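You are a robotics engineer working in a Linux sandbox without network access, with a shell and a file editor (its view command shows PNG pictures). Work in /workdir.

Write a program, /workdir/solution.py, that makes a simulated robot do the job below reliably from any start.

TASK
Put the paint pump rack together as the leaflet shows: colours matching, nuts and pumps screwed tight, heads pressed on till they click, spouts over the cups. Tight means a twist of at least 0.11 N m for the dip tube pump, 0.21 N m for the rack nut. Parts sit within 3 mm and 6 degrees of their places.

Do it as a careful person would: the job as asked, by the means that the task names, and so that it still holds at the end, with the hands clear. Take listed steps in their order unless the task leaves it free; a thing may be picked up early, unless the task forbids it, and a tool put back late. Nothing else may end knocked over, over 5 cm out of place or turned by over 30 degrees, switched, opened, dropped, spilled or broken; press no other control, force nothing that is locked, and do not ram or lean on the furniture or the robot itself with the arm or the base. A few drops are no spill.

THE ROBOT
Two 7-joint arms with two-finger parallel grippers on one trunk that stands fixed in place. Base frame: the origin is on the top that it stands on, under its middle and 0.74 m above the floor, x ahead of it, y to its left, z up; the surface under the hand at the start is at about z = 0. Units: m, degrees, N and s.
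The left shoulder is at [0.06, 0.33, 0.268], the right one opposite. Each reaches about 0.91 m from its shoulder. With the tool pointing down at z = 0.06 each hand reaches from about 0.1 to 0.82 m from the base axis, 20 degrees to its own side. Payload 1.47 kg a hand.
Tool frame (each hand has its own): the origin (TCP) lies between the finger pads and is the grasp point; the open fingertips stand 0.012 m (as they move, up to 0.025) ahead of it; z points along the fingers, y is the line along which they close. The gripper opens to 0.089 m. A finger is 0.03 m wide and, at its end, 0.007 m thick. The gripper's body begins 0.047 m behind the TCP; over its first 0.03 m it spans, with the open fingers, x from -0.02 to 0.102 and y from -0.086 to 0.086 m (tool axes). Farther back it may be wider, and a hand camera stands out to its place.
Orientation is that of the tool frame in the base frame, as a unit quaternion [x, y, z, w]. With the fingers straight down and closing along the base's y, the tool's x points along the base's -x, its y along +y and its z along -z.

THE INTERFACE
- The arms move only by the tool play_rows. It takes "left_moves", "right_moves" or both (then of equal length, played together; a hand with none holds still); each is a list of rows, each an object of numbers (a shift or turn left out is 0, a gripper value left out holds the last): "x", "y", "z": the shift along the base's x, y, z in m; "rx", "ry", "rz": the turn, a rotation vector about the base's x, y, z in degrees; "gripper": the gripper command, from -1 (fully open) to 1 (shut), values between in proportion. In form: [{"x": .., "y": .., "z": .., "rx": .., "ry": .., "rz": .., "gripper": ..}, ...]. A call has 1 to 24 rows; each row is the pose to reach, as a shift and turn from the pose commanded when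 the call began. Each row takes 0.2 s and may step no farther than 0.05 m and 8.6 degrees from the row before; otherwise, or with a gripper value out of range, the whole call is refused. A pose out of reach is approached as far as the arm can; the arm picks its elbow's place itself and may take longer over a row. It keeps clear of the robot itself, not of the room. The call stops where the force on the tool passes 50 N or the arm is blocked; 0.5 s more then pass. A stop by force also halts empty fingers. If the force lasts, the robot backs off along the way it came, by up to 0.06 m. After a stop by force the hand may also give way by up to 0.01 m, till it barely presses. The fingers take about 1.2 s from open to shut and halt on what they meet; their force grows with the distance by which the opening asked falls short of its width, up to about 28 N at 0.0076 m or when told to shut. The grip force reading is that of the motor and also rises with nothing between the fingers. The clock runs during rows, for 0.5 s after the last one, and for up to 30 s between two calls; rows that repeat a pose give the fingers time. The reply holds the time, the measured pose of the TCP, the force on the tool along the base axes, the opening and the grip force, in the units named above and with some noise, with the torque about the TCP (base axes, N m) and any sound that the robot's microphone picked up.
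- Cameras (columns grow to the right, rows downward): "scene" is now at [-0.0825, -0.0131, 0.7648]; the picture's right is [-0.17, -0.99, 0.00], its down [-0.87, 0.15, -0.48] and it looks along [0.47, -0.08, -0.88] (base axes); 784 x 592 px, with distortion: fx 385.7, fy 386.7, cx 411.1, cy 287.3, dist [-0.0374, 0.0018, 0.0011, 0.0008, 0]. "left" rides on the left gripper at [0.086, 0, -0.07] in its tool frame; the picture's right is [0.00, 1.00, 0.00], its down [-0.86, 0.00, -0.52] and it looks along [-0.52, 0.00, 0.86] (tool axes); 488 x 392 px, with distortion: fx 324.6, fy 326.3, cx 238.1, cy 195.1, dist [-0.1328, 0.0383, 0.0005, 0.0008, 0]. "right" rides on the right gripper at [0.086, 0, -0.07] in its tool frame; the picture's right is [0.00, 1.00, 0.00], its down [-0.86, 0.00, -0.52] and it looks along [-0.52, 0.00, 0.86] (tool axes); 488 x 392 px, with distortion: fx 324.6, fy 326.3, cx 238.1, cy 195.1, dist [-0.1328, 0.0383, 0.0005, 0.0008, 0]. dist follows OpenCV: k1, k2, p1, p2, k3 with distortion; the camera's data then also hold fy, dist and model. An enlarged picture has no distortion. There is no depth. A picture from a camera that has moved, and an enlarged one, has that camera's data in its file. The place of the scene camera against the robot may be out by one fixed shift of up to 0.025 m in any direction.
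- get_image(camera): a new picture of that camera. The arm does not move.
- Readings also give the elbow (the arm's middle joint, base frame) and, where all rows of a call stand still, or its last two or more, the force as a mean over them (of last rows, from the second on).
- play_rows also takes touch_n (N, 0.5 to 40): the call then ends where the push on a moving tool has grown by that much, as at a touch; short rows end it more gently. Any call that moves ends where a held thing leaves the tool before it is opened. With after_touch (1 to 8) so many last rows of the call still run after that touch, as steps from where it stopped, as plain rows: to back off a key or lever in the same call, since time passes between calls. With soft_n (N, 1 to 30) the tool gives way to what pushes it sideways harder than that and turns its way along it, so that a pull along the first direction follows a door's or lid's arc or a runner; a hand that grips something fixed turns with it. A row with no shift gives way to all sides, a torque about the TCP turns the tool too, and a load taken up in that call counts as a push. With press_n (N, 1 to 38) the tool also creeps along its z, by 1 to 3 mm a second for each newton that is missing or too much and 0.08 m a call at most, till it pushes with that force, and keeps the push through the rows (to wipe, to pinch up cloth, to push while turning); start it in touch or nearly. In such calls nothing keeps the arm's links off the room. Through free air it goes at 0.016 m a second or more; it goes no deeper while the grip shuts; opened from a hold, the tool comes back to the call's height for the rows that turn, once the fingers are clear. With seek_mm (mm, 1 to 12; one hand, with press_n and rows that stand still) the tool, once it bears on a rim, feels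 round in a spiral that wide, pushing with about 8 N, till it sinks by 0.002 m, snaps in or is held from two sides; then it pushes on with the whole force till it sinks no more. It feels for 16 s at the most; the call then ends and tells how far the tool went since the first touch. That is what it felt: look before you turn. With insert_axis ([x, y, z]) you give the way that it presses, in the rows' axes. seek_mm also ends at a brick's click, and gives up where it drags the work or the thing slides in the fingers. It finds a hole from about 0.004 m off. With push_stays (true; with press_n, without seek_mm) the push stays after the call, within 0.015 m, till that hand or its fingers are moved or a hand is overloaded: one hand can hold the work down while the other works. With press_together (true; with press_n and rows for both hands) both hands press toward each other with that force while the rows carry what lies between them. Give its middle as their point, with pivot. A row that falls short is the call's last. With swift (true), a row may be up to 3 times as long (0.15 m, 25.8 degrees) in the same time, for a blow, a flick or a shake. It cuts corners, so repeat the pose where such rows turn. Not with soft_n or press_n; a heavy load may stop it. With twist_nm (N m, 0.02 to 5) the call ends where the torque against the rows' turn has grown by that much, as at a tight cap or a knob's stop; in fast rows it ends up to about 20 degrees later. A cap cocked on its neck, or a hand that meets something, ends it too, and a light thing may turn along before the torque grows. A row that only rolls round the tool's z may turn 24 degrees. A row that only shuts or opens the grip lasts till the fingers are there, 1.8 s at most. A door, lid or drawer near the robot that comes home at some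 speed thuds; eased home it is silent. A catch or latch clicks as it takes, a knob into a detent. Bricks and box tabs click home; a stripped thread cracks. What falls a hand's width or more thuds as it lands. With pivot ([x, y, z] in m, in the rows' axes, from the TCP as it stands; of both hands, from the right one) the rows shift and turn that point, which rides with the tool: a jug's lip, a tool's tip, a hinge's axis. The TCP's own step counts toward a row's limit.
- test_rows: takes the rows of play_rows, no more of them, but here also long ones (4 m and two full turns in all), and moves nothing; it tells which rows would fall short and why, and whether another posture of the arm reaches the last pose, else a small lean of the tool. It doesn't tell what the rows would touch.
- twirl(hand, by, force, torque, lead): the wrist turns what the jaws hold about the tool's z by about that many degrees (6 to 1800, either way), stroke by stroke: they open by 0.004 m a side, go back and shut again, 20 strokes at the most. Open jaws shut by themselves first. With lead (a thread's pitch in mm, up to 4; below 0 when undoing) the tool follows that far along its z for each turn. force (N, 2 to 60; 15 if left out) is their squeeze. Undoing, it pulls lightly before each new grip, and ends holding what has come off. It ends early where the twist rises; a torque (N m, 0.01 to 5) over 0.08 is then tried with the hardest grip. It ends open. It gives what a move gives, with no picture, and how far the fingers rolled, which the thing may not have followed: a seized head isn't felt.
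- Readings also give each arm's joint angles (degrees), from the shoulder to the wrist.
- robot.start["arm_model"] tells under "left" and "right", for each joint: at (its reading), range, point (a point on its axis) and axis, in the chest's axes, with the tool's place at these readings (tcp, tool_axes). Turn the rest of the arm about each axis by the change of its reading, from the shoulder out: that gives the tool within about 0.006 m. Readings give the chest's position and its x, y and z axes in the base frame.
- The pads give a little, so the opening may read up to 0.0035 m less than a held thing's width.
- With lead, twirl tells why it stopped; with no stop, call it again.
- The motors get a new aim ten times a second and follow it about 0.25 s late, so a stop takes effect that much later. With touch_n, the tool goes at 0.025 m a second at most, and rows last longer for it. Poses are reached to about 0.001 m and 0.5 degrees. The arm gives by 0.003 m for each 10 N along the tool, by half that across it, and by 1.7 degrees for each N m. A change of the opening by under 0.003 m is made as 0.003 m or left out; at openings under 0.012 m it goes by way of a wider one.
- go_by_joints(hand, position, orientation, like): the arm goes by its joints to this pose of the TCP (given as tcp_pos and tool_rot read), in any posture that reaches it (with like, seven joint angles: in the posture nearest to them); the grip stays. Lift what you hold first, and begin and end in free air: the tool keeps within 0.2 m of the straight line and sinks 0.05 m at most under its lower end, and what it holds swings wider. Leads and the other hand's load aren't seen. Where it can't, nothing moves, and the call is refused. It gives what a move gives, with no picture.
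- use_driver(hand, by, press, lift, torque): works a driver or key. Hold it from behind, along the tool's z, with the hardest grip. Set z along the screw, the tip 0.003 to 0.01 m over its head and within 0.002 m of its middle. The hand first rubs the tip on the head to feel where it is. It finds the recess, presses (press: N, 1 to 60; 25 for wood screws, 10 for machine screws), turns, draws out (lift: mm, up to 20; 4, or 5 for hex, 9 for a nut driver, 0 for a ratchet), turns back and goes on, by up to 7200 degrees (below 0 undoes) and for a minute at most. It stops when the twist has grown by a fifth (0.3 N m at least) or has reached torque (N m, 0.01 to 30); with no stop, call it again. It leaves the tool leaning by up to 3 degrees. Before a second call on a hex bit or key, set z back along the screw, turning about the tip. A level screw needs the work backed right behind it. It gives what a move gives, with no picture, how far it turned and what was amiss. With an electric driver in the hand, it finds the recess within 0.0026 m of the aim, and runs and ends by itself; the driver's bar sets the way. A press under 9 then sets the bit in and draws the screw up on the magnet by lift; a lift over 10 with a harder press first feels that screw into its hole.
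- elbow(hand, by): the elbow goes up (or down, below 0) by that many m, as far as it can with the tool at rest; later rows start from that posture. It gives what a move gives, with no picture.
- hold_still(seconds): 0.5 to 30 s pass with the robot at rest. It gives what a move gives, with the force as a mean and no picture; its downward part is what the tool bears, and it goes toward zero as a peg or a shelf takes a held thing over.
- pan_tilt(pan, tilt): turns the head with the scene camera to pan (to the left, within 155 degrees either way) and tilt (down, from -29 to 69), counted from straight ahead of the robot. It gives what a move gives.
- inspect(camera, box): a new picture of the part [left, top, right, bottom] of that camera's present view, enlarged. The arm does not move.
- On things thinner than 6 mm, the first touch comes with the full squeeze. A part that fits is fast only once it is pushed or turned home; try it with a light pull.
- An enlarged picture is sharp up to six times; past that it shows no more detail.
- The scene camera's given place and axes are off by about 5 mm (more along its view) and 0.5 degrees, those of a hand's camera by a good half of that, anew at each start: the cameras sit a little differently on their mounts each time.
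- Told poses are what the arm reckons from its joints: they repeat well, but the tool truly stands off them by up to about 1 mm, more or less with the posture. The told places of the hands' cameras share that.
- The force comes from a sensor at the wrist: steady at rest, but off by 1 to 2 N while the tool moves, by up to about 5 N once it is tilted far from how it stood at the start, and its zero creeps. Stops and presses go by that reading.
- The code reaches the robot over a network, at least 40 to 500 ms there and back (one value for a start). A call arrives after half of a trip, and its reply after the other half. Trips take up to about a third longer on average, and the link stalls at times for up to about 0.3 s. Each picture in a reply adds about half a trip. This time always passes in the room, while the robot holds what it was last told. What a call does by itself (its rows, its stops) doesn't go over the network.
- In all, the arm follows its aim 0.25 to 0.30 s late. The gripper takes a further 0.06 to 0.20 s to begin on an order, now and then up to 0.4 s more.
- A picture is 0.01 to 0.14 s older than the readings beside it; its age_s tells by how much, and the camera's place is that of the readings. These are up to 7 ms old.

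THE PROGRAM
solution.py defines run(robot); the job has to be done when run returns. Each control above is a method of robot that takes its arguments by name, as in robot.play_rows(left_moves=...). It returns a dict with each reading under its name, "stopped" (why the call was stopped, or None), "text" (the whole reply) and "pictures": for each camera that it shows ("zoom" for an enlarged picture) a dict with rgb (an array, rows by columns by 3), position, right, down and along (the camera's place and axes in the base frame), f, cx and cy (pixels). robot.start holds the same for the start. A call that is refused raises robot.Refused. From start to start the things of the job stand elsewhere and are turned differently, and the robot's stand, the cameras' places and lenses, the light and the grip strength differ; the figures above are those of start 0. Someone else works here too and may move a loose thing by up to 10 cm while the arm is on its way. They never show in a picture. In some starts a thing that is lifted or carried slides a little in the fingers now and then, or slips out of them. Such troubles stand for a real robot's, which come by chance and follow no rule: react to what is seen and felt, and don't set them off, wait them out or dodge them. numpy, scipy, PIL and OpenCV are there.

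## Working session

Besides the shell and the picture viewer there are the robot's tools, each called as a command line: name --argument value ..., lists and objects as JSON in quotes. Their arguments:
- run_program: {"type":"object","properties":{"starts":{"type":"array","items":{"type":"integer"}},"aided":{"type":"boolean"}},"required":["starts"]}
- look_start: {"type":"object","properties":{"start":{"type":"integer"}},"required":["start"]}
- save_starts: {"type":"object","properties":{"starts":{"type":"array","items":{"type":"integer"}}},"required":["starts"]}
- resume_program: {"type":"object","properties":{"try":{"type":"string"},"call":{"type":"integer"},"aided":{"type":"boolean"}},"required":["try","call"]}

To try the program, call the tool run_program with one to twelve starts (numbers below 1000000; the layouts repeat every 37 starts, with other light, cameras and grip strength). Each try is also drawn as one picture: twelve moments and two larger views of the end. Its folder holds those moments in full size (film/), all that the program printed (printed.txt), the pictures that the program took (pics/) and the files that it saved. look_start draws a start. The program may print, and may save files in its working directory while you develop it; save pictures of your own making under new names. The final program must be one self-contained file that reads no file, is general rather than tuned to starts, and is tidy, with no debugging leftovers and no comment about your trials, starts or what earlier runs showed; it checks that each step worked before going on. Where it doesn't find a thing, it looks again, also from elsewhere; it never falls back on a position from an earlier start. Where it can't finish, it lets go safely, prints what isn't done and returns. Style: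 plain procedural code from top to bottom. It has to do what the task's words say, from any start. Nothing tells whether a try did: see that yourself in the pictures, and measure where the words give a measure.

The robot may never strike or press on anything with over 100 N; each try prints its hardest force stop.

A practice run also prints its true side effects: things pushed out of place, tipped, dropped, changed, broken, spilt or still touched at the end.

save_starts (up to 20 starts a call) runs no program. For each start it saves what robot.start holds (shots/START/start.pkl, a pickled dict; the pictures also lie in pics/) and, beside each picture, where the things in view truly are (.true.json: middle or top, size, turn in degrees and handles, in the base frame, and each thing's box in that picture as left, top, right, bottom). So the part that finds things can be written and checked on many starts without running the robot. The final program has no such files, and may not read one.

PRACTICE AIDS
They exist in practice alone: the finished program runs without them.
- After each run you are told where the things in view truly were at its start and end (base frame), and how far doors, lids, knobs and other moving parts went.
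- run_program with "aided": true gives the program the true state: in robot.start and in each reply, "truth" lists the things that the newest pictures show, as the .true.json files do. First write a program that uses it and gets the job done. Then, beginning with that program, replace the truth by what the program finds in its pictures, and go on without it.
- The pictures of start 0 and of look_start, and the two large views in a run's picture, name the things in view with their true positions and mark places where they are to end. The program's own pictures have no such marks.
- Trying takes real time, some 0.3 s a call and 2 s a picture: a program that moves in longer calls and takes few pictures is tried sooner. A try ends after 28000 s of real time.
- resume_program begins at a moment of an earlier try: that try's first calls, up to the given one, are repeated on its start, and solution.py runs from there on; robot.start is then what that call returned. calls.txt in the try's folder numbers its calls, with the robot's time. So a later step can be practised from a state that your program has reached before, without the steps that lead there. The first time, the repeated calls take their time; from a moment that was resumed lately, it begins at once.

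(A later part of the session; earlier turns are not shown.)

```bash
cd /workdir; cat src/60_see.py src/70_find.py
```

```text
# ---------------------------------------------------------------- seeing

# What gives a thing away from above: a circle's height, radius and colour, and where it lies.
SIGNS = {"rack": (POCKET_TOP, 0.03, "yellow", [0]), "bottle": (BOTTLE_HEIGHT, 0.012, None, [0]),
         "plate": (0.008, 0.015, None, [*POCKET_Y.values()]), "nut": (0.019, 0.0148, "dark", [0]),
         "cup": (0.04, 0.0193, None, [0]), "head": (0.025, 0.0147, "own", [0]),
         "pump": (0.021, 0.016, "own", [0]), "stand": (STAND_TOP, 0.009, "wood", STAND_HOLES)}
# A part's heart is the height, on its axis, of the point that shows its colour from most sides.
HEARTS = {"bottle": 0.05, "plate": 0.004, "nut": 0.012, "pump": 0.01, "cup": 0.02, "head": 0.015}
SYMMETRY = {"bottle": 90, "plate": 180, "stand": 180, "nut": 0, "cup": 0}


def looks(thing):
    """A thing's outline and colours; the outline of the rack includes the parts on it."""
    rows, patches = looks_of(thing["kind"], thing["colour"])
    parts = [part for part in THINGS.values() if "seat" in part and thing["kind"] == "rack"]
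    for part in parts:
        more = looks_of(part["kind"], part["colour"])[0].copy()
        more[:, :15] = rotated(part["seat"], more[:, :15].reshape(-1, 3)).reshape(-1, 15)
        more[:, :3] += place_of(part["seat"])
        others = [solid for other in parts if other is not part
                  for solid in placed(other["seat"], SOLIDS[other["kind"]])]
        bare = solids_gap(np.c_[more[:, :3], np.zeros(len(more))][:, None], others) > -0.002
        rows = np.r_[rows, more[bare]]
    return rows, [] if len(parts) > 3 else patches


def sample(image, pixels):
    flat = pixels.reshape(-1, 2).astype(np.float32)
    table = np.resize(flat, (len(flat) // 1000 + 1, 1000, 2))
    values = cv2.remap(image, table, None, cv2.INTER_LINEAR, borderMode=cv2.BORDER_REPLICATE)
    return values.reshape(-1, *image.shape[2:])[:len(flat)].reshape(
        pixels.shape[:-1] + image.shape[2:])


def ramp(values, low, high):
    return np.clip((values - low) / (high - low), 0, 1)


def colour_share(rgb, tint):
    """How well colours, given as parts of the table's brightness, agree with a tint."""
    r, g, b = np.moveaxis(rgb + 0.05, -1, 0)
    if tint == "red":
        return ramp(r / np.maximum(g, b), 1.35, 1.8)
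    if tint == "blue":
        return ramp(b / np.maximum(r, g), 1.15, 1.5)
    if tint == "yellow":
        return ramp(g / b, 1.5, 2.0) * ramp(r / g, 1.45, 1.3)
    if tint == "wood":
        return ramp(r / b, 1.15, 1.3) * ramp(r / g, 1.5, 1.35)
    return ramp((r + g + b) / 3, *((1.0, 1.25) if tint == "light" else (0.85, 0.6)))


def edge_field(image, blur):
    """Where edges run: their normals with the angle doubled, so that both signs count alike."""
    image = np.log(cv2.GaussianBlur(image, (0, 0), 0.7) + 0.25)
    dx, dy = (cv2.Sobel(image, -1, i, 1 - i, scale=1 / 8) for i in (1, 0))
    xx, yy, xy = (cv2.transform(a * b, np.ones((1, 3))) for a, b in ((dx, dx), (dy, dy), (dx, dy)))
    field = np.dstack([xx - yy, 2 * xy]) / (xx + yy + 0.001)[..., None]
    return cv2.GaussianBlur(field, (0, 0), blur) * np.float32(np.hypot(1, blur / 1.8))


def cover(view, without=()):
    """Notes, for each pixel, the distance beyond which the robot or a known thing hides all."""
    balls = [view["robot"]] + [balls_at(pose_in(view, name), thing_balls(thing["kind"]))
                               for name, thing in THINGS.items() if name not in without]
    balls = np.concatenate(balls)
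    local = (balls[:, :3] - place_of(view["pose"])) @ view["pose"][:3, :3]
    depths = length(local)
    ahead = np.flatnonzero((local[:, 2] > 0.45 * depths) & (depths > balls[:, 3] + 0.03))
    balls, depths, along = balls[ahead], depths[ahead], local[ahead, 2]
    pixels = np.round(project(view, balls[:, :3]) / 2).astype(int)
    sizes = (np.maximum(balls[:, 3], 0.0045) * view["f"] / along / 2).astype(int)
    hides = np.full(np.array(view["image"].shape[:2]) // 2 + 1, np.inf, np.float32)
    depths = depths + balls[:, 3] + 0.006
    for i in np.argsort(-depths):
        cv2.circle(hides, pixels[i].tolist(), int(sizes[i]), float(depths[i]), -1)
    view["hides"] = hides


def in_sight(view, points, pixels):
    limit = np.array(view["image"].shape[1::-1]) - 3
    inside = ((pixels > 2) & (pixels < limit)).all(-1)
    column, row = np.moveaxis((np.clip(pixels, 0, limit) / 2 + 0.5).astype(int), -1, 0)
    ray = points - place_of(view["pose"])
    far = length(ray)
    return inside & (far < view["hides"][row, column]) & (ray @ view["pose"][:3, 2] > 0.5 * far)


def agreement(thing, poses, views, slack):
    """How well the pictures bear out each pose of the thing, from 0 to 1, and how many
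    pictures' worth of it they show. Edges may be off by the slack."""
    rows, patches = looks(thing)
    stride = 3 if slack > 0.001 else 1
    whole = min(len(rows), 200) / stride
    rows = rows[::stride]
    edges, colours = np.zeros((2, 2, len(poses)))
    for view in views:
        eye = place_of(view["pose"])
        ray = place_of(poses) - eye
        corner = np.degrees(np.arctan(np.hypot(*view["image"].shape[:2]) / 2 / view["f"]))
        margin = np.degrees(length(rows[:, :3]).max() / length(ray))
        near = np.flatnonzero(angle_between(ray, view["pose"][:3, 2]) < corner + margin)
        if not len(near):
            continue
        local = np.einsum("nij,ni->nj", poses[near, :3, :3], -ray[near])
        points, normals, shows = outline(rows, local)
        points, normals = carried(poses[near], points), rotated(poses[near], normals)
        pixels = project(view, points)
        shows &= in_sight(view, points, pixels)
        if not shows.any():
            continue
        u, v = unit(project(view, points[shows] + 0.001 * np.cross(
            normals[shows], unit(points[shows] - eye))) - pixels[shows]).T
        blur = np.hypot(0.5, slack * view["f"] / np.median(length(ray[near])))
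        field = sample(edge_field(view["image"], blur), pixels[shows])
        values = np.zeros(shows.shape)
        values[shows] = np.clip(field[:, 0] * (v * v - u * u) - field[:, 1] * 2 * u * v, -1, 1)
        edges[:, near] += values.sum(1), shows.sum(1)
        for tint, points, normal in patches:
            shows = dot(unit(local[:, None] - points), normal) > 0.2 * normal.any() - 1e-6
            points = carried(poses[near], points)
            pixels = project(view, points)
            shows &= in_sight(view, points - 0.012 * unit(points - eye), pixels)
            values = colour_share(sample(view["image"], pixels), tint)
            colours[:, near] += (values * shows).sum(1), shows.sum(1)
    scores = edges[0] / (edges[1] + 0.1 * whole)
    if patches:
        scores *= 0.2 + 0.8 * ramp(colours[0] / (colours[1] + 0.5), 0, 0.8)
    return scores, edges[1] / (0.6 * whole)


def evidence(thing, poses, views, slack):
    """The pictures' agreement with each pose, counting for less where they show little of it."""
    scores, seen = np.concatenate([agreement(thing, part, views, slack)
                                   for part in np.array_split(poses, len(poses) // 4000 + 1)], 1)
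    return scores * seen / (seen + 0.3)


def spots_of(thing, views, area, count):
    """The likeliest places of a thing's sign within the area, from the pictures laid flat."""
    height, radius, tint, _ = SIGNS[thing["kind"]]
    tint = thing["colour"] if tint == "own" else tint
    cell = 0.0015
    xs, ys = (np.arange(low, high, 4 * cell) for low, high in area)
    points = np.stack(combinations(xs, ys, height), -1).reshape(len(xs), len(ys), 3)
    size = (4 * len(ys), 4 * len(xs))
    sums = np.zeros((*size[::-1], 4), np.float32)
    for view in views:
        pixels = project(view, points)
        shows = cv2.resize(np.float32(in_sight(view, points, pixels)), size)
        if shows.any():
            dense = cell * view["f"] / (place_of(view["pose"])[2] - height)
            image = cv2.GaussianBlur(view["image"], (0, 0), 0.3 * max(dense, 1))
            flat = cv2.remap(image, cv2.resize(np.float32(pixels), size), None, cv2.INTER_LINEAR)
            share = colour_share(flat, tint) if tint else 0 * shows
            sums += np.dstack([edge_field(flat, 0.7), share, shows > 0]) * shows[..., None]
    means = sums[..., :3] / (sums[..., 3:] + 0.3)
    down, across = np.mgrid[-28:29, -28:29] * cell
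    out, doubled = np.hypot(down, across), 2 * np.arctan2(down, across)
    band = np.exp(-((out - radius) / cell) ** 2)
    disc, surround = out < max(radius, 0.014), np.abs(out - 0.034) < 0.006
    kernels = (band * np.cos(doubled) / band.sum(), band * np.sin(doubled) / band.sum(),
               disc / disc.sum() - (tint == "dark") * surround / surround.sum())
    scores = sum(cv2.filter2D(means[..., i], -1, kernels[i]) for i in range(3))
    peaks = np.argwhere((scores == cv2.dilate(scores, np.ones((11, 11)))) & (scores > 0.08))
    peaks = peaks[np.argsort(-scores[tuple(peaks.T)])[:count]]
    return np.c_[(peaks - 1.5) * cell + (xs[0], ys[0]), np.zeros(len(peaks))]


def stances(kind):
    """The poses that a thing may have on the table about the place of its sign."""
    if kind == "pump":
        x, y, yaw, tilt = combinations(*[(-0.004, 0, 0.004)] * 2, range(0, 360, 6), (82, 90))
        return shift(x, y, SIGNS[kind][0]) @ turn(Z, yaw) @ turn(Y, tilt) @ shift(z=-HEARTS[kind])
    step = {"rack": 3, "plate": 1.5, "stand": 3}.get(kind, 6)
    yaw, y = combinations(np.arange(0, SYMMETRY.get(kind, 360) + 0.1, step), SIGNS[kind][3])
    return turn(Z, yaw) @ shift(y=y)


def find_edges(view, points, normals, tints, reach):
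    """How far along its normal each point's edge lies, how strong it is, and a pixel's size."""
    pixel = np.median(length(points - place_of(view["pose"]))) / view["f"]
    count = int(2 * reach / pixel) + 5
    steps = np.arange(-count, count + 1) * pixel / 2
    profiles = sample(view["image"],
                      project(view, points[:, None] + steps[:, None] * normals[:, None]))
    change = (profiles[:, :-3] - profiles[:, 3:]) / (profiles.mean(1, keepdims=True) + 0.25)
    strength = np.where(tints.any(1)[:, None], dot(change, tints[:, None]),
                        length(change))
    steps = (steps[:-3] + steps[3:]) / 2
    nearness = np.exp(-0.5 * (steps / max(reach, pixel)) ** 2)
    best = (strength * nearness)[:, 1:-1].argmax(1) + 1
    before, peak, after = (strength[np.arange(len(points)), best + i] for i in (-1, 0, 1))
    between = np.clip((before - after) / np.minimum(2 * (before + after) - 4 * peak, -1e-6), -1, 1)
    return steps[best] + between * pixel / 2, peak, pixel


def fit(thing, pose, views, doubt, reach=0.004, frame=None, calibrate=False):
    """Lays the thing's outline on the pictures' edges. The doubt gives the pose's spread, as
    three shifts and three turns in the frame, by default the thing's place with base axes.
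    Returns the pose and the spread that is left in its place. May also correct the cameras."""
    rows, _ = looks(thing)
    frame = shift(*place_of(pose)) if frame is None else frame
    cameras = list(ROBOT["mounts"]) if calibrate else []
    spreads = np.concatenate(
        [doubt[:3], np.radians(doubt[3:])]
        + [[0.02 if camera == "scene" else 0.004] * 3 + [0.006] * 3 for camera in cameras]
        + [[0.002 if view["camera"] == "scene" else 0.0006] * 3 for view in views]) + 1e-7
    total = np.zeros(len(spreads))
    first = 6 + 6 * len(cameras)
    for reach in np.geomspace(reach, 0.0006, 7):
        matrix, pull = np.diag(spreads ** -2.0), -total / spreads ** 2
        for i, view in enumerate(views):
            own = slice(first + 3 * i, first + 3 * i + 3)
            lens = dict(view, pose=moved(view["pose"], total[own]))
            eye = place_of(lens["pose"])
            points, normals, shows = outline(rows, (eye - place_of(pose)) @ pose[:3, :3])
            points, normals = carried(pose, points), rotated(pose, normals)
            shows &= in_sight(lens, points, project(lens, points))
            if shows.sum() < 6:
                continue
            points, normals = points[shows], normals[shows]
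            offsets, strength, pixel = find_edges(lens, points, normals, rows[shows, 15:18], reach)
            slopes = np.zeros((len(points), len(spreads)))
            slopes[:, :3] = normals @ frame[:3, :3]
            slopes[:, 3:6] = np.cross(points - place_of(frame), normals) @ frame[:3, :3]
            slopes[:, own] = -normals
            if calibrate:
                j = 6 + 6 * cameras.index(view["camera"])
                slopes[:, j:j + 3] = -normals @ lens["pose"][:3, :3]
                slopes[:, j + 3:j + 6] = -np.cross(points - eye, normals) @ lens["pose"][:3, :3]
            noise = np.hypot(0.4 * pixel, 0.0003)
            weights = ramp(strength, 0.03, 0.12) / noise ** 2
            weights /= (1 + (offsets / max(reach / 2, 1.5 * noise)) ** 2) ** 2
            matrix += slopes.T @ (slopes * weights[:, None])
            pull += slopes.T @ (weights * offsets)
        step = np.linalg.solve(matrix, pull)
        total += step
        pose = frame @ twisted(np.eye(4), step[:3], step[3:6]) @ np.linalg.inv(frame) @ pose
        for camera, (by, spin) in zip(cameras, step[6:first].reshape(-1, 2, 3)):
            remount(camera, ROBOT["mounts"][camera] @ twisted(np.eye(4), by, spin), views)
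    return pose, np.sqrt(np.linalg.eigvalsh(np.linalg.inv(matrix)[:3, :3])[-1])


def remount(camera, correction, views):
    ROBOT["mounts"][camera] = correction
    for view in views:
        if view["camera"] == camera:
            view["pose"] = view["told"] @ correction


def stands(pose):
    """Whether a thing is upright on the table."""
    return abs(pose[2, 3]) < 0.0005 and pose[2, 2] > 0.9999


def fit_resting(thing, pose, views, reach=0.004):
    """Fits a thing that is at rest; one that stands on the table stays upright."""
    if stands(pose):
        return fit(thing, pose, views, (0.01, 0.01, 0, 0, 0, 8), reach)[0]
    heart = shift(*place_of(pose @ shift(z=HEARTS[thing["kind"]])))
    return fit(thing, pose, views, (0.01, 0.01, 0.004, 8, 8, 8), reach, heart)[0]


def plain_candidates(thing, views, area):
    """Poses at which the thing may rest on the table within the area, in its usual stance."""
    kind = thing["kind"]
    if kind == "leaflet":
        x, y, yaw = combinations(np.arange(0.06, 0.3, 0.01), np.arange(-0.2, 0.2, 0.01),
                                 range(-12, 13, 3))
        groups = [moved(shift(x, y) @ turn(Z, yaw), place_of(THINGS["rack"]["pose"]))]
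        slack = 0.005
    elif kind == "rack" and any("seat" in part for part in THINGS.values()):
        x, y = combinations(*[np.arange(-0.12, 0.121, 0.008)] * 2)
        groups = [moved(thing["pose"] @ turn(Z, yaw), np.c_[x, y, 0 * x])
                  for yaw in range(-28, 29, 4)]
        slack = 0.004
    else:
        count = 6 if kind in ("pump", "head", "rack") else 16
        groups = [moved(stances(kind), spot) for spot in spots_of(thing, views, area, count)]
        slack = 0.002
    if not groups:
        return []
    scores = agreement(thing, np.concatenate(groups), views, slack)[0].reshape(len(groups), -1)
    return [fit_resting(thing, groups[i][scores[i].argmax()], views, 2.5 * slack)
            for i in np.argsort(-scores.max(1))[:5]]
# ---------------------------------------------------------------- finding things

SURE = 0.3  # the least agreement at which a thing counts as seen
WANTED = {**{name: (name, None) for name in ("rack", "leaflet", "stand")},
          **{f"{colour} bottle": ("bottle", colour) for colour in COLOURS},
          "plate": ("plate", None),
          **{f"{colour} head": ("head", colour) for colour in COLOURS},
          **{f"{colour} pump": ("pump", colour) for colour in COLOURS},
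          **{f"nut {i}": ("nut", None) for i in (1, 2)},
          **{f"cup {i}": ("cup", None) for i in (1, 2, 3)}}


def new_thing(name):
    return dict(zip(("kind", "colour"), WANTED[name]))


def around(point, reach):
    return [(middle - reach, middle + reach) for middle in point[:2]]


def table_area():
    y = place_of(THINGS["rack"]["pose"])[1]
    return (-0.03, 0.75), (y - 0.7, y + 0.7)


def seats_of(name):
    """The free places at which the part may come to rest on the rack."""
    kind, colour = WANTED[name]
    ys = {"plate": [0], "nut": POST_Y, "cup": [*POCKET_Y.values()]}.get(kind) or [POCKET_Y[colour]]
    taken = [part["seat"][1, 3] for part in THINGS.values()
             if part["kind"] == kind and "seat" in part]
    ys = [y for y in ys if all(abs(y - other) > 0.02 for other in taken)]
    return (THINGS["rack"]["pose"] @ shift(RING_X * (kind == "cup"), ys, FITS[kind][1])
            @ turn(Z, 180))


def berths(name):
    """The places at which a loose part may stick in something: its seats, or holes of the stand."""
    if WANTED[name][0] == "pump" and "stand" in THINGS:
        return np.r_[seats_of(name), THINGS["stand"]["pose"] @ shift(0, STAND_HOLES, STAND_TOP)]
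    return seats_of(name)


def sticks(name, poses):
    near = distance(poses[..., None, :, :], berths(name)).min(-1) < 0.014
    return near & (poses[..., 2, 2] > 0.8)


def may_rest(name, poses, tolerance):
    """Whether the part would lie on something without cutting into it, or stick in a berth."""
    balls = thing_balls(WANTED[name][0])
    balls = balls[np.linspace(0, len(balls) - 1, 20).astype(int)]
    gaps, lower = (solids_gap(balls_at(moved(poses, -depth * Z), balls),
                              thing_solids((name,)) + robot_solids(0) + TABLE) for depth in (0, 0.02))
    return (gaps > -tolerance) & (lower < np.minimum(gaps, 0) - 0.001) | sticks(name, poses)


def likely_hearts(name, views, area, count):
    """Random points just off a surface, most of them where all pictures show the part's colour."""
    kind, colour = WANTED[name]
    tint = {"nut": "dark", "cup": "light"}.get(kind, colour)
    points = np.stack(combinations(*(np.arange(*span, 0.007) for span in (*area, (0.004, 0.19)))), -1)
    gaps = solids_gap(np.c_[points, np.zeros(len(points))][:, None], thing_solids((name,)) + TABLE)
    points = points[(gaps > min(0.4 * HEARTS[kind], 0.012)) & (gaps < 0.035)]
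    sums, counts = np.zeros((2, len(points)))
    for view in views:
        pixels = project(view, points)
        shows = in_sight(view, points, pixels)
        edges = cv2.GaussianBlur(length(edge_field(view["image"], 1)), (0, 0), 10)
        signs = ramp(edges, 0, 0.15) * (colour_share(view["image"], tint) if tint else 1)
        sums += shows * sample(np.float32(cv2.blur(signs, (7, 7))), pixels)
        counts += shows
    weights = (sums / (counts + 0.7)) ** 5 + 1e-12
    return points[RANDOM.choice(len(points), count, p=weights / weights.sum())]


def shaken(poses, metres, degrees):
    """The poses, each shifted and turned at random by anything up to about that much."""
    by, spin = RANDOM.normal(size=(2, len(poses), 3)) / 20 ** RANDOM.random((2, len(poses), 3))
    steps = shift(*(metres * by).T)
    steps[:, :3, :3] = Rotation.from_rotvec(degrees * spin, degrees=True).as_matrix()
    return poses @ steps


def backdrop_of(view):
    """The view with all loose parts blanked out."""
    cover(view, [name for name, thing in THINGS.items() if thing["kind"] in HEARTS])
    bare = view["hides"]
    cover(view)
    parts = cv2.dilate(np.uint8(view["hides"] < bare), np.ones((7, 7)))
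    return dict(view, hides=np.where(parts, 0, bare))


def merits(name, poses, views, slack):
    """The evidence for each pose; for a part that has been handled, less what showed there before."""
    thing = THINGS.get(name) or new_thing(name)
    scores = evidence(thing, poses, views, slack)
    if name in ROBOT["handled"]:
        best = np.argsort(-scores)[:3000]
        scores[best] -= 0.6 * np.maximum(evidence(thing, poses[best], ROBOT["backdrop"], slack), 0)
    return scores


def fallen_candidates(name, views, area):
    """Poses at which a part may lie anyhow: random guesses, of which the best are bred on."""
    kind, count = WANTED[name][0], 50000
    heart, body = shift(z=HEARTS[kind]), shift(z=-HEARTS[kind])
    yaws, rolls, reach = 360 * RANDOM.random(count), 90 * RANDOM.integers(4, size=count), 0.012
    if kind == "plate":
        yaws, rolls, reach = heading(THINGS["rack"]["pose"][:3, 0]), 0, np.array([0.012, 0.1, 0.012])
    poses = (shift(*likely_hearts(name, views, area, count).T) @ turn(Z, yaws)
             @ turn(Y, RANDOM.choice((0, 90, 90, 90, 180), count)) @ turn(Z, rolls))
    poses = np.r_[shaken(poses, 0.006, 50), shaken(np.repeat(berths(name), 1000, 0) @ heart, 0.02, 50)]
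    for slack, keep in ((0.004, 300), (0.003, 150), (0.002, 80), (0.002, 40), (0.0015, 8)):
        inside = np.abs(place_of(poses)[:, :2] - np.mean(area, 1)) < np.ptp(area, axis=1) / 2
        poses = poses[inside.all(1) & may_rest(name, poses @ body, 0.004 + slack)]
        if not len(poses):
            return []
        poses = poses[np.argsort(-merits(name, poses @ body, views, slack))]
        cells = np.c_[place_of(poses) / 0.012, 2 * poses[:, :3, 2]].round()
        best = poses[np.sort(np.unique(cells, axis=0, return_index=True)[1])[:keep]]
        poses = np.r_[best, shaken(np.repeat(best, 6000 // keep, 0), reach, 60)]
    return [fit_resting(new_thing(name), pose, views, 0.003) for pose in best @ body]


def note(name, pose):
    """Notes a thing's pose; what has been put on the rack goes along with it."""
    if name == "plate" and pose[2, 2] < 0:
        pose = pose @ shift(z=0.008) @ turn(Y, 180)
    THINGS.setdefault(name, new_thing(name))["pose"] = pose
    if name == "rack":
        for thing in THINGS.values():
            if "seat" in thing:
                thing["pose"] = pose @ thing["seat"]


def best_match(name, views, area, fallen=False):
    """The evidence for the thing's likeliest pose within the area, and that pose."""
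    thing = THINGS.get(name) or new_thing(name)
    for view in views:
        cover(view, (name,))
    poses = plain_candidates(thing, views, area)
    if thing["kind"] in HEARTS:
        if fallen or thing["kind"] == "pump":
            poses += fallen_candidates(name, views, area)
        poses = [pose for pose in poses if may_rest(name, pose, 0.006)]
    if not poses:
        return 0, None
    scores = merits(name, np.array(poses), views, 0.0006) * [1 + 0.1 * stands(p) for p in poses]
    return scores.max(), poses[scores.argmax()]


def search(name, views, area, fallen=False, least=SURE):
    """Notes where the pictures show the thing within the area, and tells whether they do."""
    score, pose = best_match(name, views, area, fallen)
    if score > least:
        note(name, pose)
    return score > least


def align_cameras(views):
    """Corrects the cameras' places till all of them agree on the rack."""
    rack = THINGS["rack"]
    for reach in (0.008, 0.003):
        for view in views:
            cover(view)
        rack["pose"], _ = fit(rack, rack["pose"], views, (0.01, 0.01, 0, 0, 0, 3), reach,
                              calibrate=True)


def calibrate(views):
    """Finds the rack with the hands' cameras, and by it where the head's camera truly is."""
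    rough = THINGS["rack"]["pose"]
    close = [view for view in views if view["camera"] in HANDS]
    if not search("rack", close, around(place_of(rough), 0.07)):
        raise Trouble("the hands' cameras do not see the rack")
    error = place_of(THINGS["rack"]["pose"]) - place_of(rough)
    remount("scene", shift(*error @ ROBOT["lenses"]["scene"]["told"][:3, :3]), views)
    align_cameras(views)


def search_table(views):
    """Looks for all that is still missing, and tells what has not been found."""
    for name in WANTED:
        if name not in THINGS:
            search(name, views, table_area())
    return [name for name in WANTED if name not in THINGS]
```

```bash
cd /workdir; cat src/75_watch.py src/80_plan.py
```

```text
# ---------------------------------------------------------------- keeping track

def bearing(azimuth, tilt):
    return (turn(Z, azimuth) @ turn(Y, tilt))[:3, 2]


def view_of(point, direction, reach, hands=HANDS):
    """A list with a hand's picture of the point, or an empty one if no camera gets there."""
    try:
        return [picture(aim_camera(np.array(point), direction, reach, list(HELD) or hands))]
    except Trouble:
        return []


def find_rack():
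    pan, tilt = ROBOT["reading"]["head pan, tilt"]
    for left, down in ((0, 0), (20, 0), (-20, 0), (0, -15)):
        if left or down:
            command("pan_tilt", pan=pan + left, tilt=tilt + down)
        view = ROBOT["lenses"]["scene"] = picture("scene")
        if search("rack", [view], ((0.1, 0.7), both(0.55))):
            return place_of(THINGS["rack"]["pose"])
    raise Trouble("the rack is nowhere to be seen")


def survey():
    """Looks over the whole table, a second time from other places if something is missing."""
    for hand in HANDS:
        park(hand)
    rack = find_rack()
    views = [close_up("scene", rack + 0.04 * Z, 0.45)]
    views += [close_up("scene", np.array([0.33, rack[1] + y, 0.03]), 0.65) for y in both(0.38)]
    for hand in HANDS:
        side = -MIRROR[hand]
        for azimuth, tilt in ((180, 40), (90 * side, 35), (30 * side, 10)):
            views += view_of(rack + 0.03 * Z, bearing(azimuth, tilt), 0.33, [hand])
        for x, y in ((0.52, 0.14), (0.32, 0.14), (0.12, 0.14), (0.15, 0.45), (0.35, 0.45),
                     (0.55, 0.45)):
            views += view_of((x, rack[1] + side * y, 0), Z, 0.43, [hand])
    calibrate(views)
    if search_table(views):
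        search_table(views + second_views(0.4))
    ROBOT["surveyed"] = True
    align_cameras(views + [view for hand in HANDS for view in rolled_views(hand)])
    ROBOT["backdrop"] = [backdrop_of(view) for view in views]


def rolled_views(hand):
    """Close pictures of the rack, taken from one place with the wrist rolled all round."""
    rolls = np.copysign(1, joints_of(hand)[6]) * np.array([135, 45, -45, -135])
    for height in (0.09, 0.13, 0.17, 0.21):
        tool = THINGS["rack"]["pose"] @ shift(-0.02, 0, height) @ turn(Y, 180)
        tools, solids = tool @ turn(Z, np.arange(0, 360, 20)), obstacles(hand)
        joints, costs = postures(hand, tools[:, None], solids)
        if costs.min() < np.inf and solids_gap(balls_at(tools, tool_balls(hand)), solids).min() > 0.01:
            views = []
            for roll in rolls:
                bring(hand, np.r_[joints[costs.argmin(), 0, :6], roll])
                views.append(picture(hand))
            return views
    return []


def second_views(reach):
    middle = place_of(THINGS["rack"]["pose"])[1]
    return [view for y in (0.55, 0.3, 0.02, -0.3, -0.55) for x in (0.15, 0.35, 0.55)
            for view in view_of((x, middle + y, 0), bearing(60 * np.sign(-y), 15), reach)]


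def recheck(name, views):
    """Fits a resting thing anew, or seeks it close by. Tells whether the pictures show it;
    the answer is None where too little of its place is in sight."""
    thing = THINGS[name]
    for view in views:
        cover(view, (name,))
    poses = [fit_resting(thing, thing["pose"], views, 0.003)]
    if name == "rack":
        poses.append(fit(thing, thing["pose"], views, (0.0015, 0.0015, 0, 0, 0, 0.4), 0.002)[0])
    scores, seen = agreement(thing, np.array(poses), views, 0.0006)
    best = -1 if scores[-1] > scores[0] - 0.05 else 0
    pose, score, seen = poses[best], scores[best], seen[best]
    if seen < 0.35:
        return None
    if score > SURE:
        note(name, pose)
        return True
    return search(name, views, around(place_of(pose), 0.12), True, 1.5 * SURE)


def views_round(point, reach, directions):
    return [view for azimuth, tilt in directions
            for view in view_of(point, bearing(azimuth, tilt), reach)]


def closer_look(name, views, area):
    """Looks closely at the best match for a thing; returns the evidence then, and its pose."""
    score, pose = best_match(name, views, area, True)
    if score < 0.7 * SURE:
        return score, pose
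    heart = place_of(pose @ shift(z=HEARTS.get(WANTED[name][0], 0.03)))
    large = name in ("rack", "plate")
    close = views_round(heart, 0.34 if large else 0.24, ((60, 30), (180, 30), (300, 30)))
    views += close
    return best_match(name, close, around(heart, 0.1 if large else 0.04), True)


def places_to_look(last):
    """More and more pictures, each lot with its area: round the place where a thing last was,
    all over the table, and into the nooks of the rack and the stand."""
    if last:
        place = place_of(last["pose"]) * (1, 1, 0) + 0.02 * Z
        yield views_round(place, 0.36, ((0, 0), (0, 35), (120, 35), (240, 35))), around(place, 0.22)
    yield second_views(0.38), table_area()
    for host in {"rack", "stand"} & set(THINGS):
        place = place_of(THINGS[host]["pose"]) + 0.02 * Z
        yield views_round(place, 0.33, [(a, 55) for a in range(0, 360, 45)]), around(place, 0.25)


def find(name):
    """Looks for a thing till it is seen well, and returns the pictures taken on the way."""
    views, best = [], (0, None)
    for more, area in places_to_look(THINGS[name] if name == "rack" else THINGS.pop(name, None)):
        views += more
        best = max(best, closer_look(name, views, area), key=lambda match: match[0])
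        if best[0] > 1.5 * SURE:
            break
    if best[0] < SURE:
        raise Trouble(f"the {name} is nowhere to be seen")
    note(name, best[1])
    return views


def looks_at(hand, point, width):
    return [close_up(hand, point, width), close_up("scene", point, width)]


def measure_hold(hand, views):
    """Finds how the thing lies in the fingers, where it may have slid or swung."""
    name, hold = HELD[hand]
    thing, tool = THINGS[name], tool_of(hand)
    for view in views:
        cover(view, (name,))
    pads = tool @ shift(z=0.012)
    swivel = 4 if thing["kind"] == "head" else 0.5
    kept, _ = fit(thing, tool @ hold, views, (0.001, 0.0005, 0.001, 0.4, 0.6, swivel), 0.002, pads)
    x, z, pitch = combinations(*[np.linspace(-0.015, 0.015, 11)] * 2, range(-30, 31, 5))
    poses = pads @ shift(x, 0, z) @ turn(Y, pitch) @ np.linalg.inv(pads) @ tool @ hold
    scores = agreement(thing, poses, views, 0.002)[0] - 5 * np.hypot(x, z) - np.abs(pitch) / 600
    slid, _ = fit(thing, poses[scores.argmax()], views, (0.002, 0.0007, 0.002, 0.7, 6, swivel),
                  0.003, pads)
    scores, _ = agreement(thing, np.array([kept, slid]), views, 0.0006)
    has_slid = scores[1] > max(scores[0] + 0.07, 0.85 * SURE)
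    HELD[hand] = name, np.linalg.inv(tool) @ (slid if has_slid else kept)
    return scores.max()
# ---------------------------------------------------------------- planning grips

# Where a thing can be held: the width there, the places (with y along the line of closing), and
# how far the fingertips go beyond. Only the first grip will do for fitting the thing; the others
# get it upright or out of a tight spot.
GRIPS = {
    "bottle": [(0.052, shift(z=[0.082]), (0.014, 0.008)), (0.052, shift(z=[0.05, 0.02]), (0.008,)),
               (0.026, shift(z=[0.112]), (0.008,))],
    "plate": [(0.047, shift(0, np.linspace(-0.06, 0.06, 7), 0.004) @ turn(Z, 90), (0.0025,))],
    "nut": [(0.030, shift(z=[0.013]), (0.009, 0.004, 0.0)),
            (0.020, shift(z=[0.01]) @ turn(X, 90), (0.002,))],
    "pump": [(0.038, shift(z=[0.011]), (0.008, 0.004)), (0.016, shift(z=[-0.018]), (0.008, 0.004)),
             (0.009, shift(z=[0.045]), (0.006,)), (0.0054, shift(z=[-0.048, -0.07]), (0.004,))],
    "cup": [(0.038, shift(z=[0.034]), (0.011, 0.005)), (0.038, shift(z=[0.02]), (0.008,)),
            (0.040, shift(z=[0.02]) @ turn(X, 90), (0.006,))],
    "head": [(0.029, shift(z=0.018) @ turn(Z, (0, 180, 35, -35, 145, -145)), (0.012, 0.006, 0.001)),
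             (0.008, shift(0.034, 0, 0.019) @ turn(X, range(0, 360, 15)), (0.004,)),
             (0.026, shift(z=0.005) @ turn(Z, (90, 270)), (0.003,)),
             (0.027, shift(z=0.0135) @ turn(X, (90, 270)), (0.004,))]}
# The tool's lean at which a part can be fitted; below 0 the hand's camera hangs lower.
LEANS = {"bottle": range(-24, 25, 12), "plate": range(-24, 25, 12), "nut": [0],
         "pump": range(-75, 1, 15), "cup": range(-36, 37, 12), "head": [0]}
SLACKS = (0.014, 0.007)  # how much wider than a thing the fingers open
LIFTS = np.outer([0.14, 0.09, 0.055, 0.03, 0], Z)


def grips_of(kind, fitting):
    """For each grip: its width, the tool's poses in the thing's frame, and what they cost."""
    for width, places, reaches in GRIPS[kind][:1] if fitting else GRIPS[kind]:
        place, lean, reach, aside = combinations(
            range(len(places)), LEANS[kind] if fitting else range(-180, 180, 15), reaches,
            0 if fitting else (0, 0.011, -0.011))
        place = places[place]
        holds = place @ turn(Y, 180 + lean) @ shift(aside, 0, reach - fingertip(width))
        yield width, likenesses(kind) @ holds[:, None], (
            np.abs(lean) / 30 * fitting + (reaches[0] - reach + np.abs(aside)) * 150
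            + np.abs(place[:, 1, 3]) * 30 + np.abs(place[:, 0, 0] * place[:, 0, 1]) * 1.3)


def likenesses(kind):
    """The turns that leave a thing as it is."""
    return turn(Z, np.arange(0, 360, {"bottle": 90, "plate": 180, "head": 360}.get(kind, 15)))


def ways_out(name):
    """Steps in which the thing can be lifted without touching others, the plainest first."""
    kind, pose = THINGS[name]["kind"], THINGS[name]["pose"]
    if sticks(name, pose):
        return [np.outer(LIFTS[:, 2], pose[:3, 2])]
    ways = [LIFTS]
    if kind == "pump":
        ways += [np.outer([1, 1, 1, 0.03 / draw, 0], draw * pose[:3, 2])
                 + np.outer([0.14, 0.06, 0.006, 0.004, 0], Z) for draw in (0.04, 0.08)]
    ways += [LIFTS + np.outer([0.06, 0.06, 0.055, 0.03, 0], bearing(azimuth, 90))
             for azimuth in range(0, 360, 45)]
    balls, solids = thing_balls(kind), thing_solids((name,)) + robot_solids(0)
    steps = np.array([np.linspace(way[:-1], way[1:], 7).reshape(-1, 3) for way in ways])
    gaps = solids_gap(balls_at(moved(pose, steps), balls), solids)
    wanted = np.minimum(gaps[0, -1] + 0.15 * length(steps) - 0.001, 0.008)
    lack = np.maximum(wanted - gaps, 0).max(1)
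    return [ways[i] for i in np.argsort(lack, kind="stable")
            if gaps[i].min() > min(0.001, gaps[0, -1]) - 0.002]


def backed(tools):
    """Where the line of closing slants, the fingers first come and go along their length."""
    return tools @ shift(z=-0.02 * np.abs(tools[..., 2, 1]))


def finger_costs(name, pose, tools, width, slack=SLACKS[-1], lifts=LIFTS):
    """How tight it is for the open gripper on its way to each tool pose, given the thing's pose."""
    balls, own = hand_balls(width + slack), placed(pose, SOLIDS[THINGS[name]["kind"]])
    solids = thing_solids((name,)) + robot_solids() + room_solids()
    gaps, overlaps = np.where(tools[..., 2, 2] < 0.1, 0.02, 0), np.zeros(tools.shape[:-2])
    start, above = backed(tools), moved(tools, lifts[3])
    sweep = [tools, start, (2 * start + above) / 3, (start + 2 * above) / 3, above]
    for i, stage in enumerate(sweep + [moved(tools, lift) for lift in lifts[2::-1]]):
        free = gaps > 0.002
        if not free.any():
            break
        swept = balls_at(stage[free], balls)
        if i == 0:
            shut = balls_at(stage[free], hand_balls(width + 0.003))
            overlaps[free] = np.minimum(solids_gap(shut, own, 0.002), 0)
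        if i < 6:
            clear = solids_gap(swept, own, 0.002) > overlaps[free]
            gaps[free] *= clear & (swept[..., 2] - swept[..., 3] > 0.001).all(-1)
        if name not in [held for held, _ in HELD.values()]:
            gaps *= overlaps == 0
        gaps[free] = np.minimum(gaps[free], solids_gap(swept, solids, 0.02))
    return np.where(gaps > 0.002, 4 * (1 - gaps / 0.02) ** 2 + 6 * np.abs(tools[..., 2, 1]), np.inf)


def best_reach(hand, tools, costs, lifts=LIFTS, near=None, wrist=None):
    """The cheapest of these tool poses for the arm: its cost, its number and the posture above.
    Poses that have gone wrong before are left out."""
    for failed, tool in ROBOT["failures"]:
        if failed == hand:
            costs = np.where(alike(tools, tool, 0.015, 20), np.inf, costs)
            costs = costs + (distance(tools, tool) < 0.05)
    order = np.argsort(costs)[:24]
    order = order[np.isfinite(costs[order])]
    if not len(order):
        return np.inf, None, None
    joints, strain = postures(hand, moved(tools[order, None], lifts), obstacles(hand), near)
    rolls = joints[:, 0, 6]
    total = costs[order] + strain + (np.abs(rolls - joints_of(hand)[6]) / 600 if wrist is None
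                                     else np.abs(rolls - MIRROR[hand] * wrist) / 25)
    return total.min(), order[total.argmin()], joints[total.argmin(), 0]


def plan_pick(name, goals, fitting):
    """How to pick the thing up so that the same hand can put it at one of the goals, or None."""
    pose, ways = THINGS[name]["pose"], ways_out(name)
    for width, holds, likings in grips_of(THINGS[name]["kind"], fitting):
        puts = np.full((len(holds), len(goals), holds.shape[1]), np.nan)
        for lifts, slack in itertools.product(ways, SLACKS):
            picks = finger_costs(name, pose, pose @ holds, width, slack, lifts)
            new = np.isfinite(picks.min(1)) & np.isnan(puts[:, 0, 0])
            for i, goal in enumerate(goals):
                puts[new, i] = finger_costs(name, goal, goal @ holds[new], width)
            least, best = likings + picks.min(1) + puts.min((1, 2)), {"cost": np.inf}
            for i, hand in itertools.product(np.argsort(least)[:30], HANDS):
                if not least[i] < best["cost"] - 1:
                    break
                cost, j, joints = best_reach(hand, pose @ holds[i], picks[i] + likings[i], lifts)
                if cost < best["cost"]:
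                    tools = (goals[:, None] @ holds[i]).reshape(-1, 4, 4)
                    cost += best_reach(hand, tools, puts[i].ravel(), near=joints)[0]
                if cost < best["cost"]:
                    best = {"cost": cost, "hand": hand, "joints": joints, "lifts": lifts,
                            "grip": holds[i, j], "width": width, "slack": slack}
            if np.isfinite(best["cost"]):
                return best
    return None


def plan_put(hand, goals, wrist=None):
    """Where the held thing is to go, of the goals and their likenesses, and the posture above;
    None if it cannot be put there as it is held."""
    name, hold = HELD[hand]
    poses = goals[:, None] @ likenesses(THINGS[name]["kind"])
    tools = poses @ np.linalg.inv(hold)
    costs = [finger_costs(name, goal, own, THINGS[name]["width"]) for goal, own in zip(goals, tools)]
    cost, best, joints = best_reach(hand, tools.reshape(-1, 4, 4), np.ravel(costs),
                                    near=joints_of(hand), wrist=wrist)
    return (poses.reshape(-1, 4, 4)[best], joints) if np.isfinite(cost) else None


def on_table(kind, pose):
    """The pose moved straight up or down till the part touches the table."""
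    balls = balls_at(pose, thing_balls(kind))
    return moved(pose, -(balls[:, 2] - balls[:, 3]).min() * Z)


def free_places(name, stance):
    """Poses in that stance on the bare table, near the rack but clear of all else."""
    kind, middle = THINGS[name]["kind"], place_of(THINGS["rack"]["pose"])[1]
    yaws = range(90, 271, 45) if kind in ("pump", "plate") else range(0, 360, 45)
    if kind in ("bottle", "nut", "cup") and stance[2, 2] > 0.999:
        yaws = range(0, 90, 15)
    x, y = combinations(np.arange(0.18, 0.55, 0.025), middle + np.arange(-0.45, 0.46, 0.025))
    places = []
    for yaw in [yaw for yaw in yaws if not alike(turn(Z, yaw) @ stance, THINGS[name]["pose"], 9, 25)]:
        poses = shift(x, y) @ turn(Z, yaw) @ on_table(kind, moved(stance, -place_of(stance)))
        gaps = solids_gap(balls_at(poses, thing_balls(kind)), thing_solids() + robot_solids(), 0.07)
        costs = np.hypot(x - 0.35, y - 0.7 * middle) * 4 - gaps * 60
        for _ in range(2):
            best = costs.argmin()
            places += [poses[best]] * int(gaps[best] > 0.015)
            costs[distance(poses, poses[best]) < 0.1] = np.inf
    return np.reshape(places, (-1, 4, 4))


def resting_places(name):
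    """Sets of places at which to set a part down: as it is needed, else on its side, else as it
    lies. For grips in which the fingers reach below it, each set comes again a little higher."""
    kind = THINGS[name]["kind"]
    stances = [turn(Y, 90 * (kind == "pump"))]
    stances += [*turn(X, {"head": [90, -90], "pump": [], "plate": []}.get(kind, [90]))]
    for stance in stances + [THINGS[name]["pose"]] * (kind != "plate"):
        places = free_places(name, stance)
        if len(places):
            yield from (places, moved(places, 0.018 * Z))


def plan_drag(name):
    """How a corner of the shut fingertips can drag the thing to where it has more room:
    the hand, its posture above, the tool's pose on the thing, and the way; or None."""
    kind, pose = THINGS[name]["kind"], THINGS[name]["pose"]
    solids = thing_solids((name,)) + robot_solids() + room_solids()
    balls = balls_at(pose, thing_balls(kind))
    spots = (0.042, -0.042, 0.12, -0.12) if kind == "plate" else [0]
    spots = place_of(pose @ shift(0, spots, HEARTS[kind]))
    near = length((balls[:, :3] - spots[:, None])[..., :2]) < 0.015
    spots[:, 2] = np.where(near, balls[:, 2] + balls[:, 3], 0).max(1)
    far, azimuth = combinations((0.04, 0.08, 0.14, 0.22, 0.3), range(0, 360, 15))
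    ways = place_of(turn(Z, heading(pose[:3, 0]) + azimuth) @ shift(far))
    steps = np.linspace(0 * ways, ways, 16, axis=1)
    gaps = solids_gap(balls_at(shift(*steps.T).swapaxes(0, 1), balls), solids)
    middle = spots.mean(0)
    room = solids_gap(ball_row(middle + ways, middle + ways + 0.12 * Z, 0, 7), solids, 0.09)
    costs = np.where(gaps.min(1) > min(gaps[0, 0], 0.006) - 0.002, 8 * far - 60 * room, np.inf)
    spot, yaw, aside, lean = combinations(range(len(spots)), range(0, 360, 15), (0, 15, -15),
                                          (25, -25, 45, -45, 65, -65))
    tools = (shift(*spots[spot].T) @ turn(Z, yaw) @ turn(X, aside) @ turn(Y, 180 + lean)
             @ shift(0.015 * np.sign(lean), 0, -fingertip(0)))
    for way in ways[[i for i in np.argsort(costs)[:16] if np.isfinite(costs[i])]]:
        path = np.r_[LIFTS + 0.04 * unit(way), np.linspace(0 * way, way, 9), [way + LIFTS[1]]]
        clear = np.min([solids_gap(balls_at(moved(tools, step), hand_balls(0)), solids + TABLE, 0.02)
                        for step in path], 0)
        tight = np.where(clear > 0.002, 4 * (1 - clear / 0.02) ** 2 + np.abs(aside) / 15, np.inf)
        tight += 20 * length(spots[spot] - middle) - 25 * (spots[spot] - middle) @ unit(way)
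        plans = [(*best_reach(hand, tools, tight, path), hand) for hand in HANDS]
        cost, best, joints, hand = min(plans, key=lambda plan: plan[0])
        if np.isfinite(cost):
            return hand, joints, tools[best], way
    return None
```

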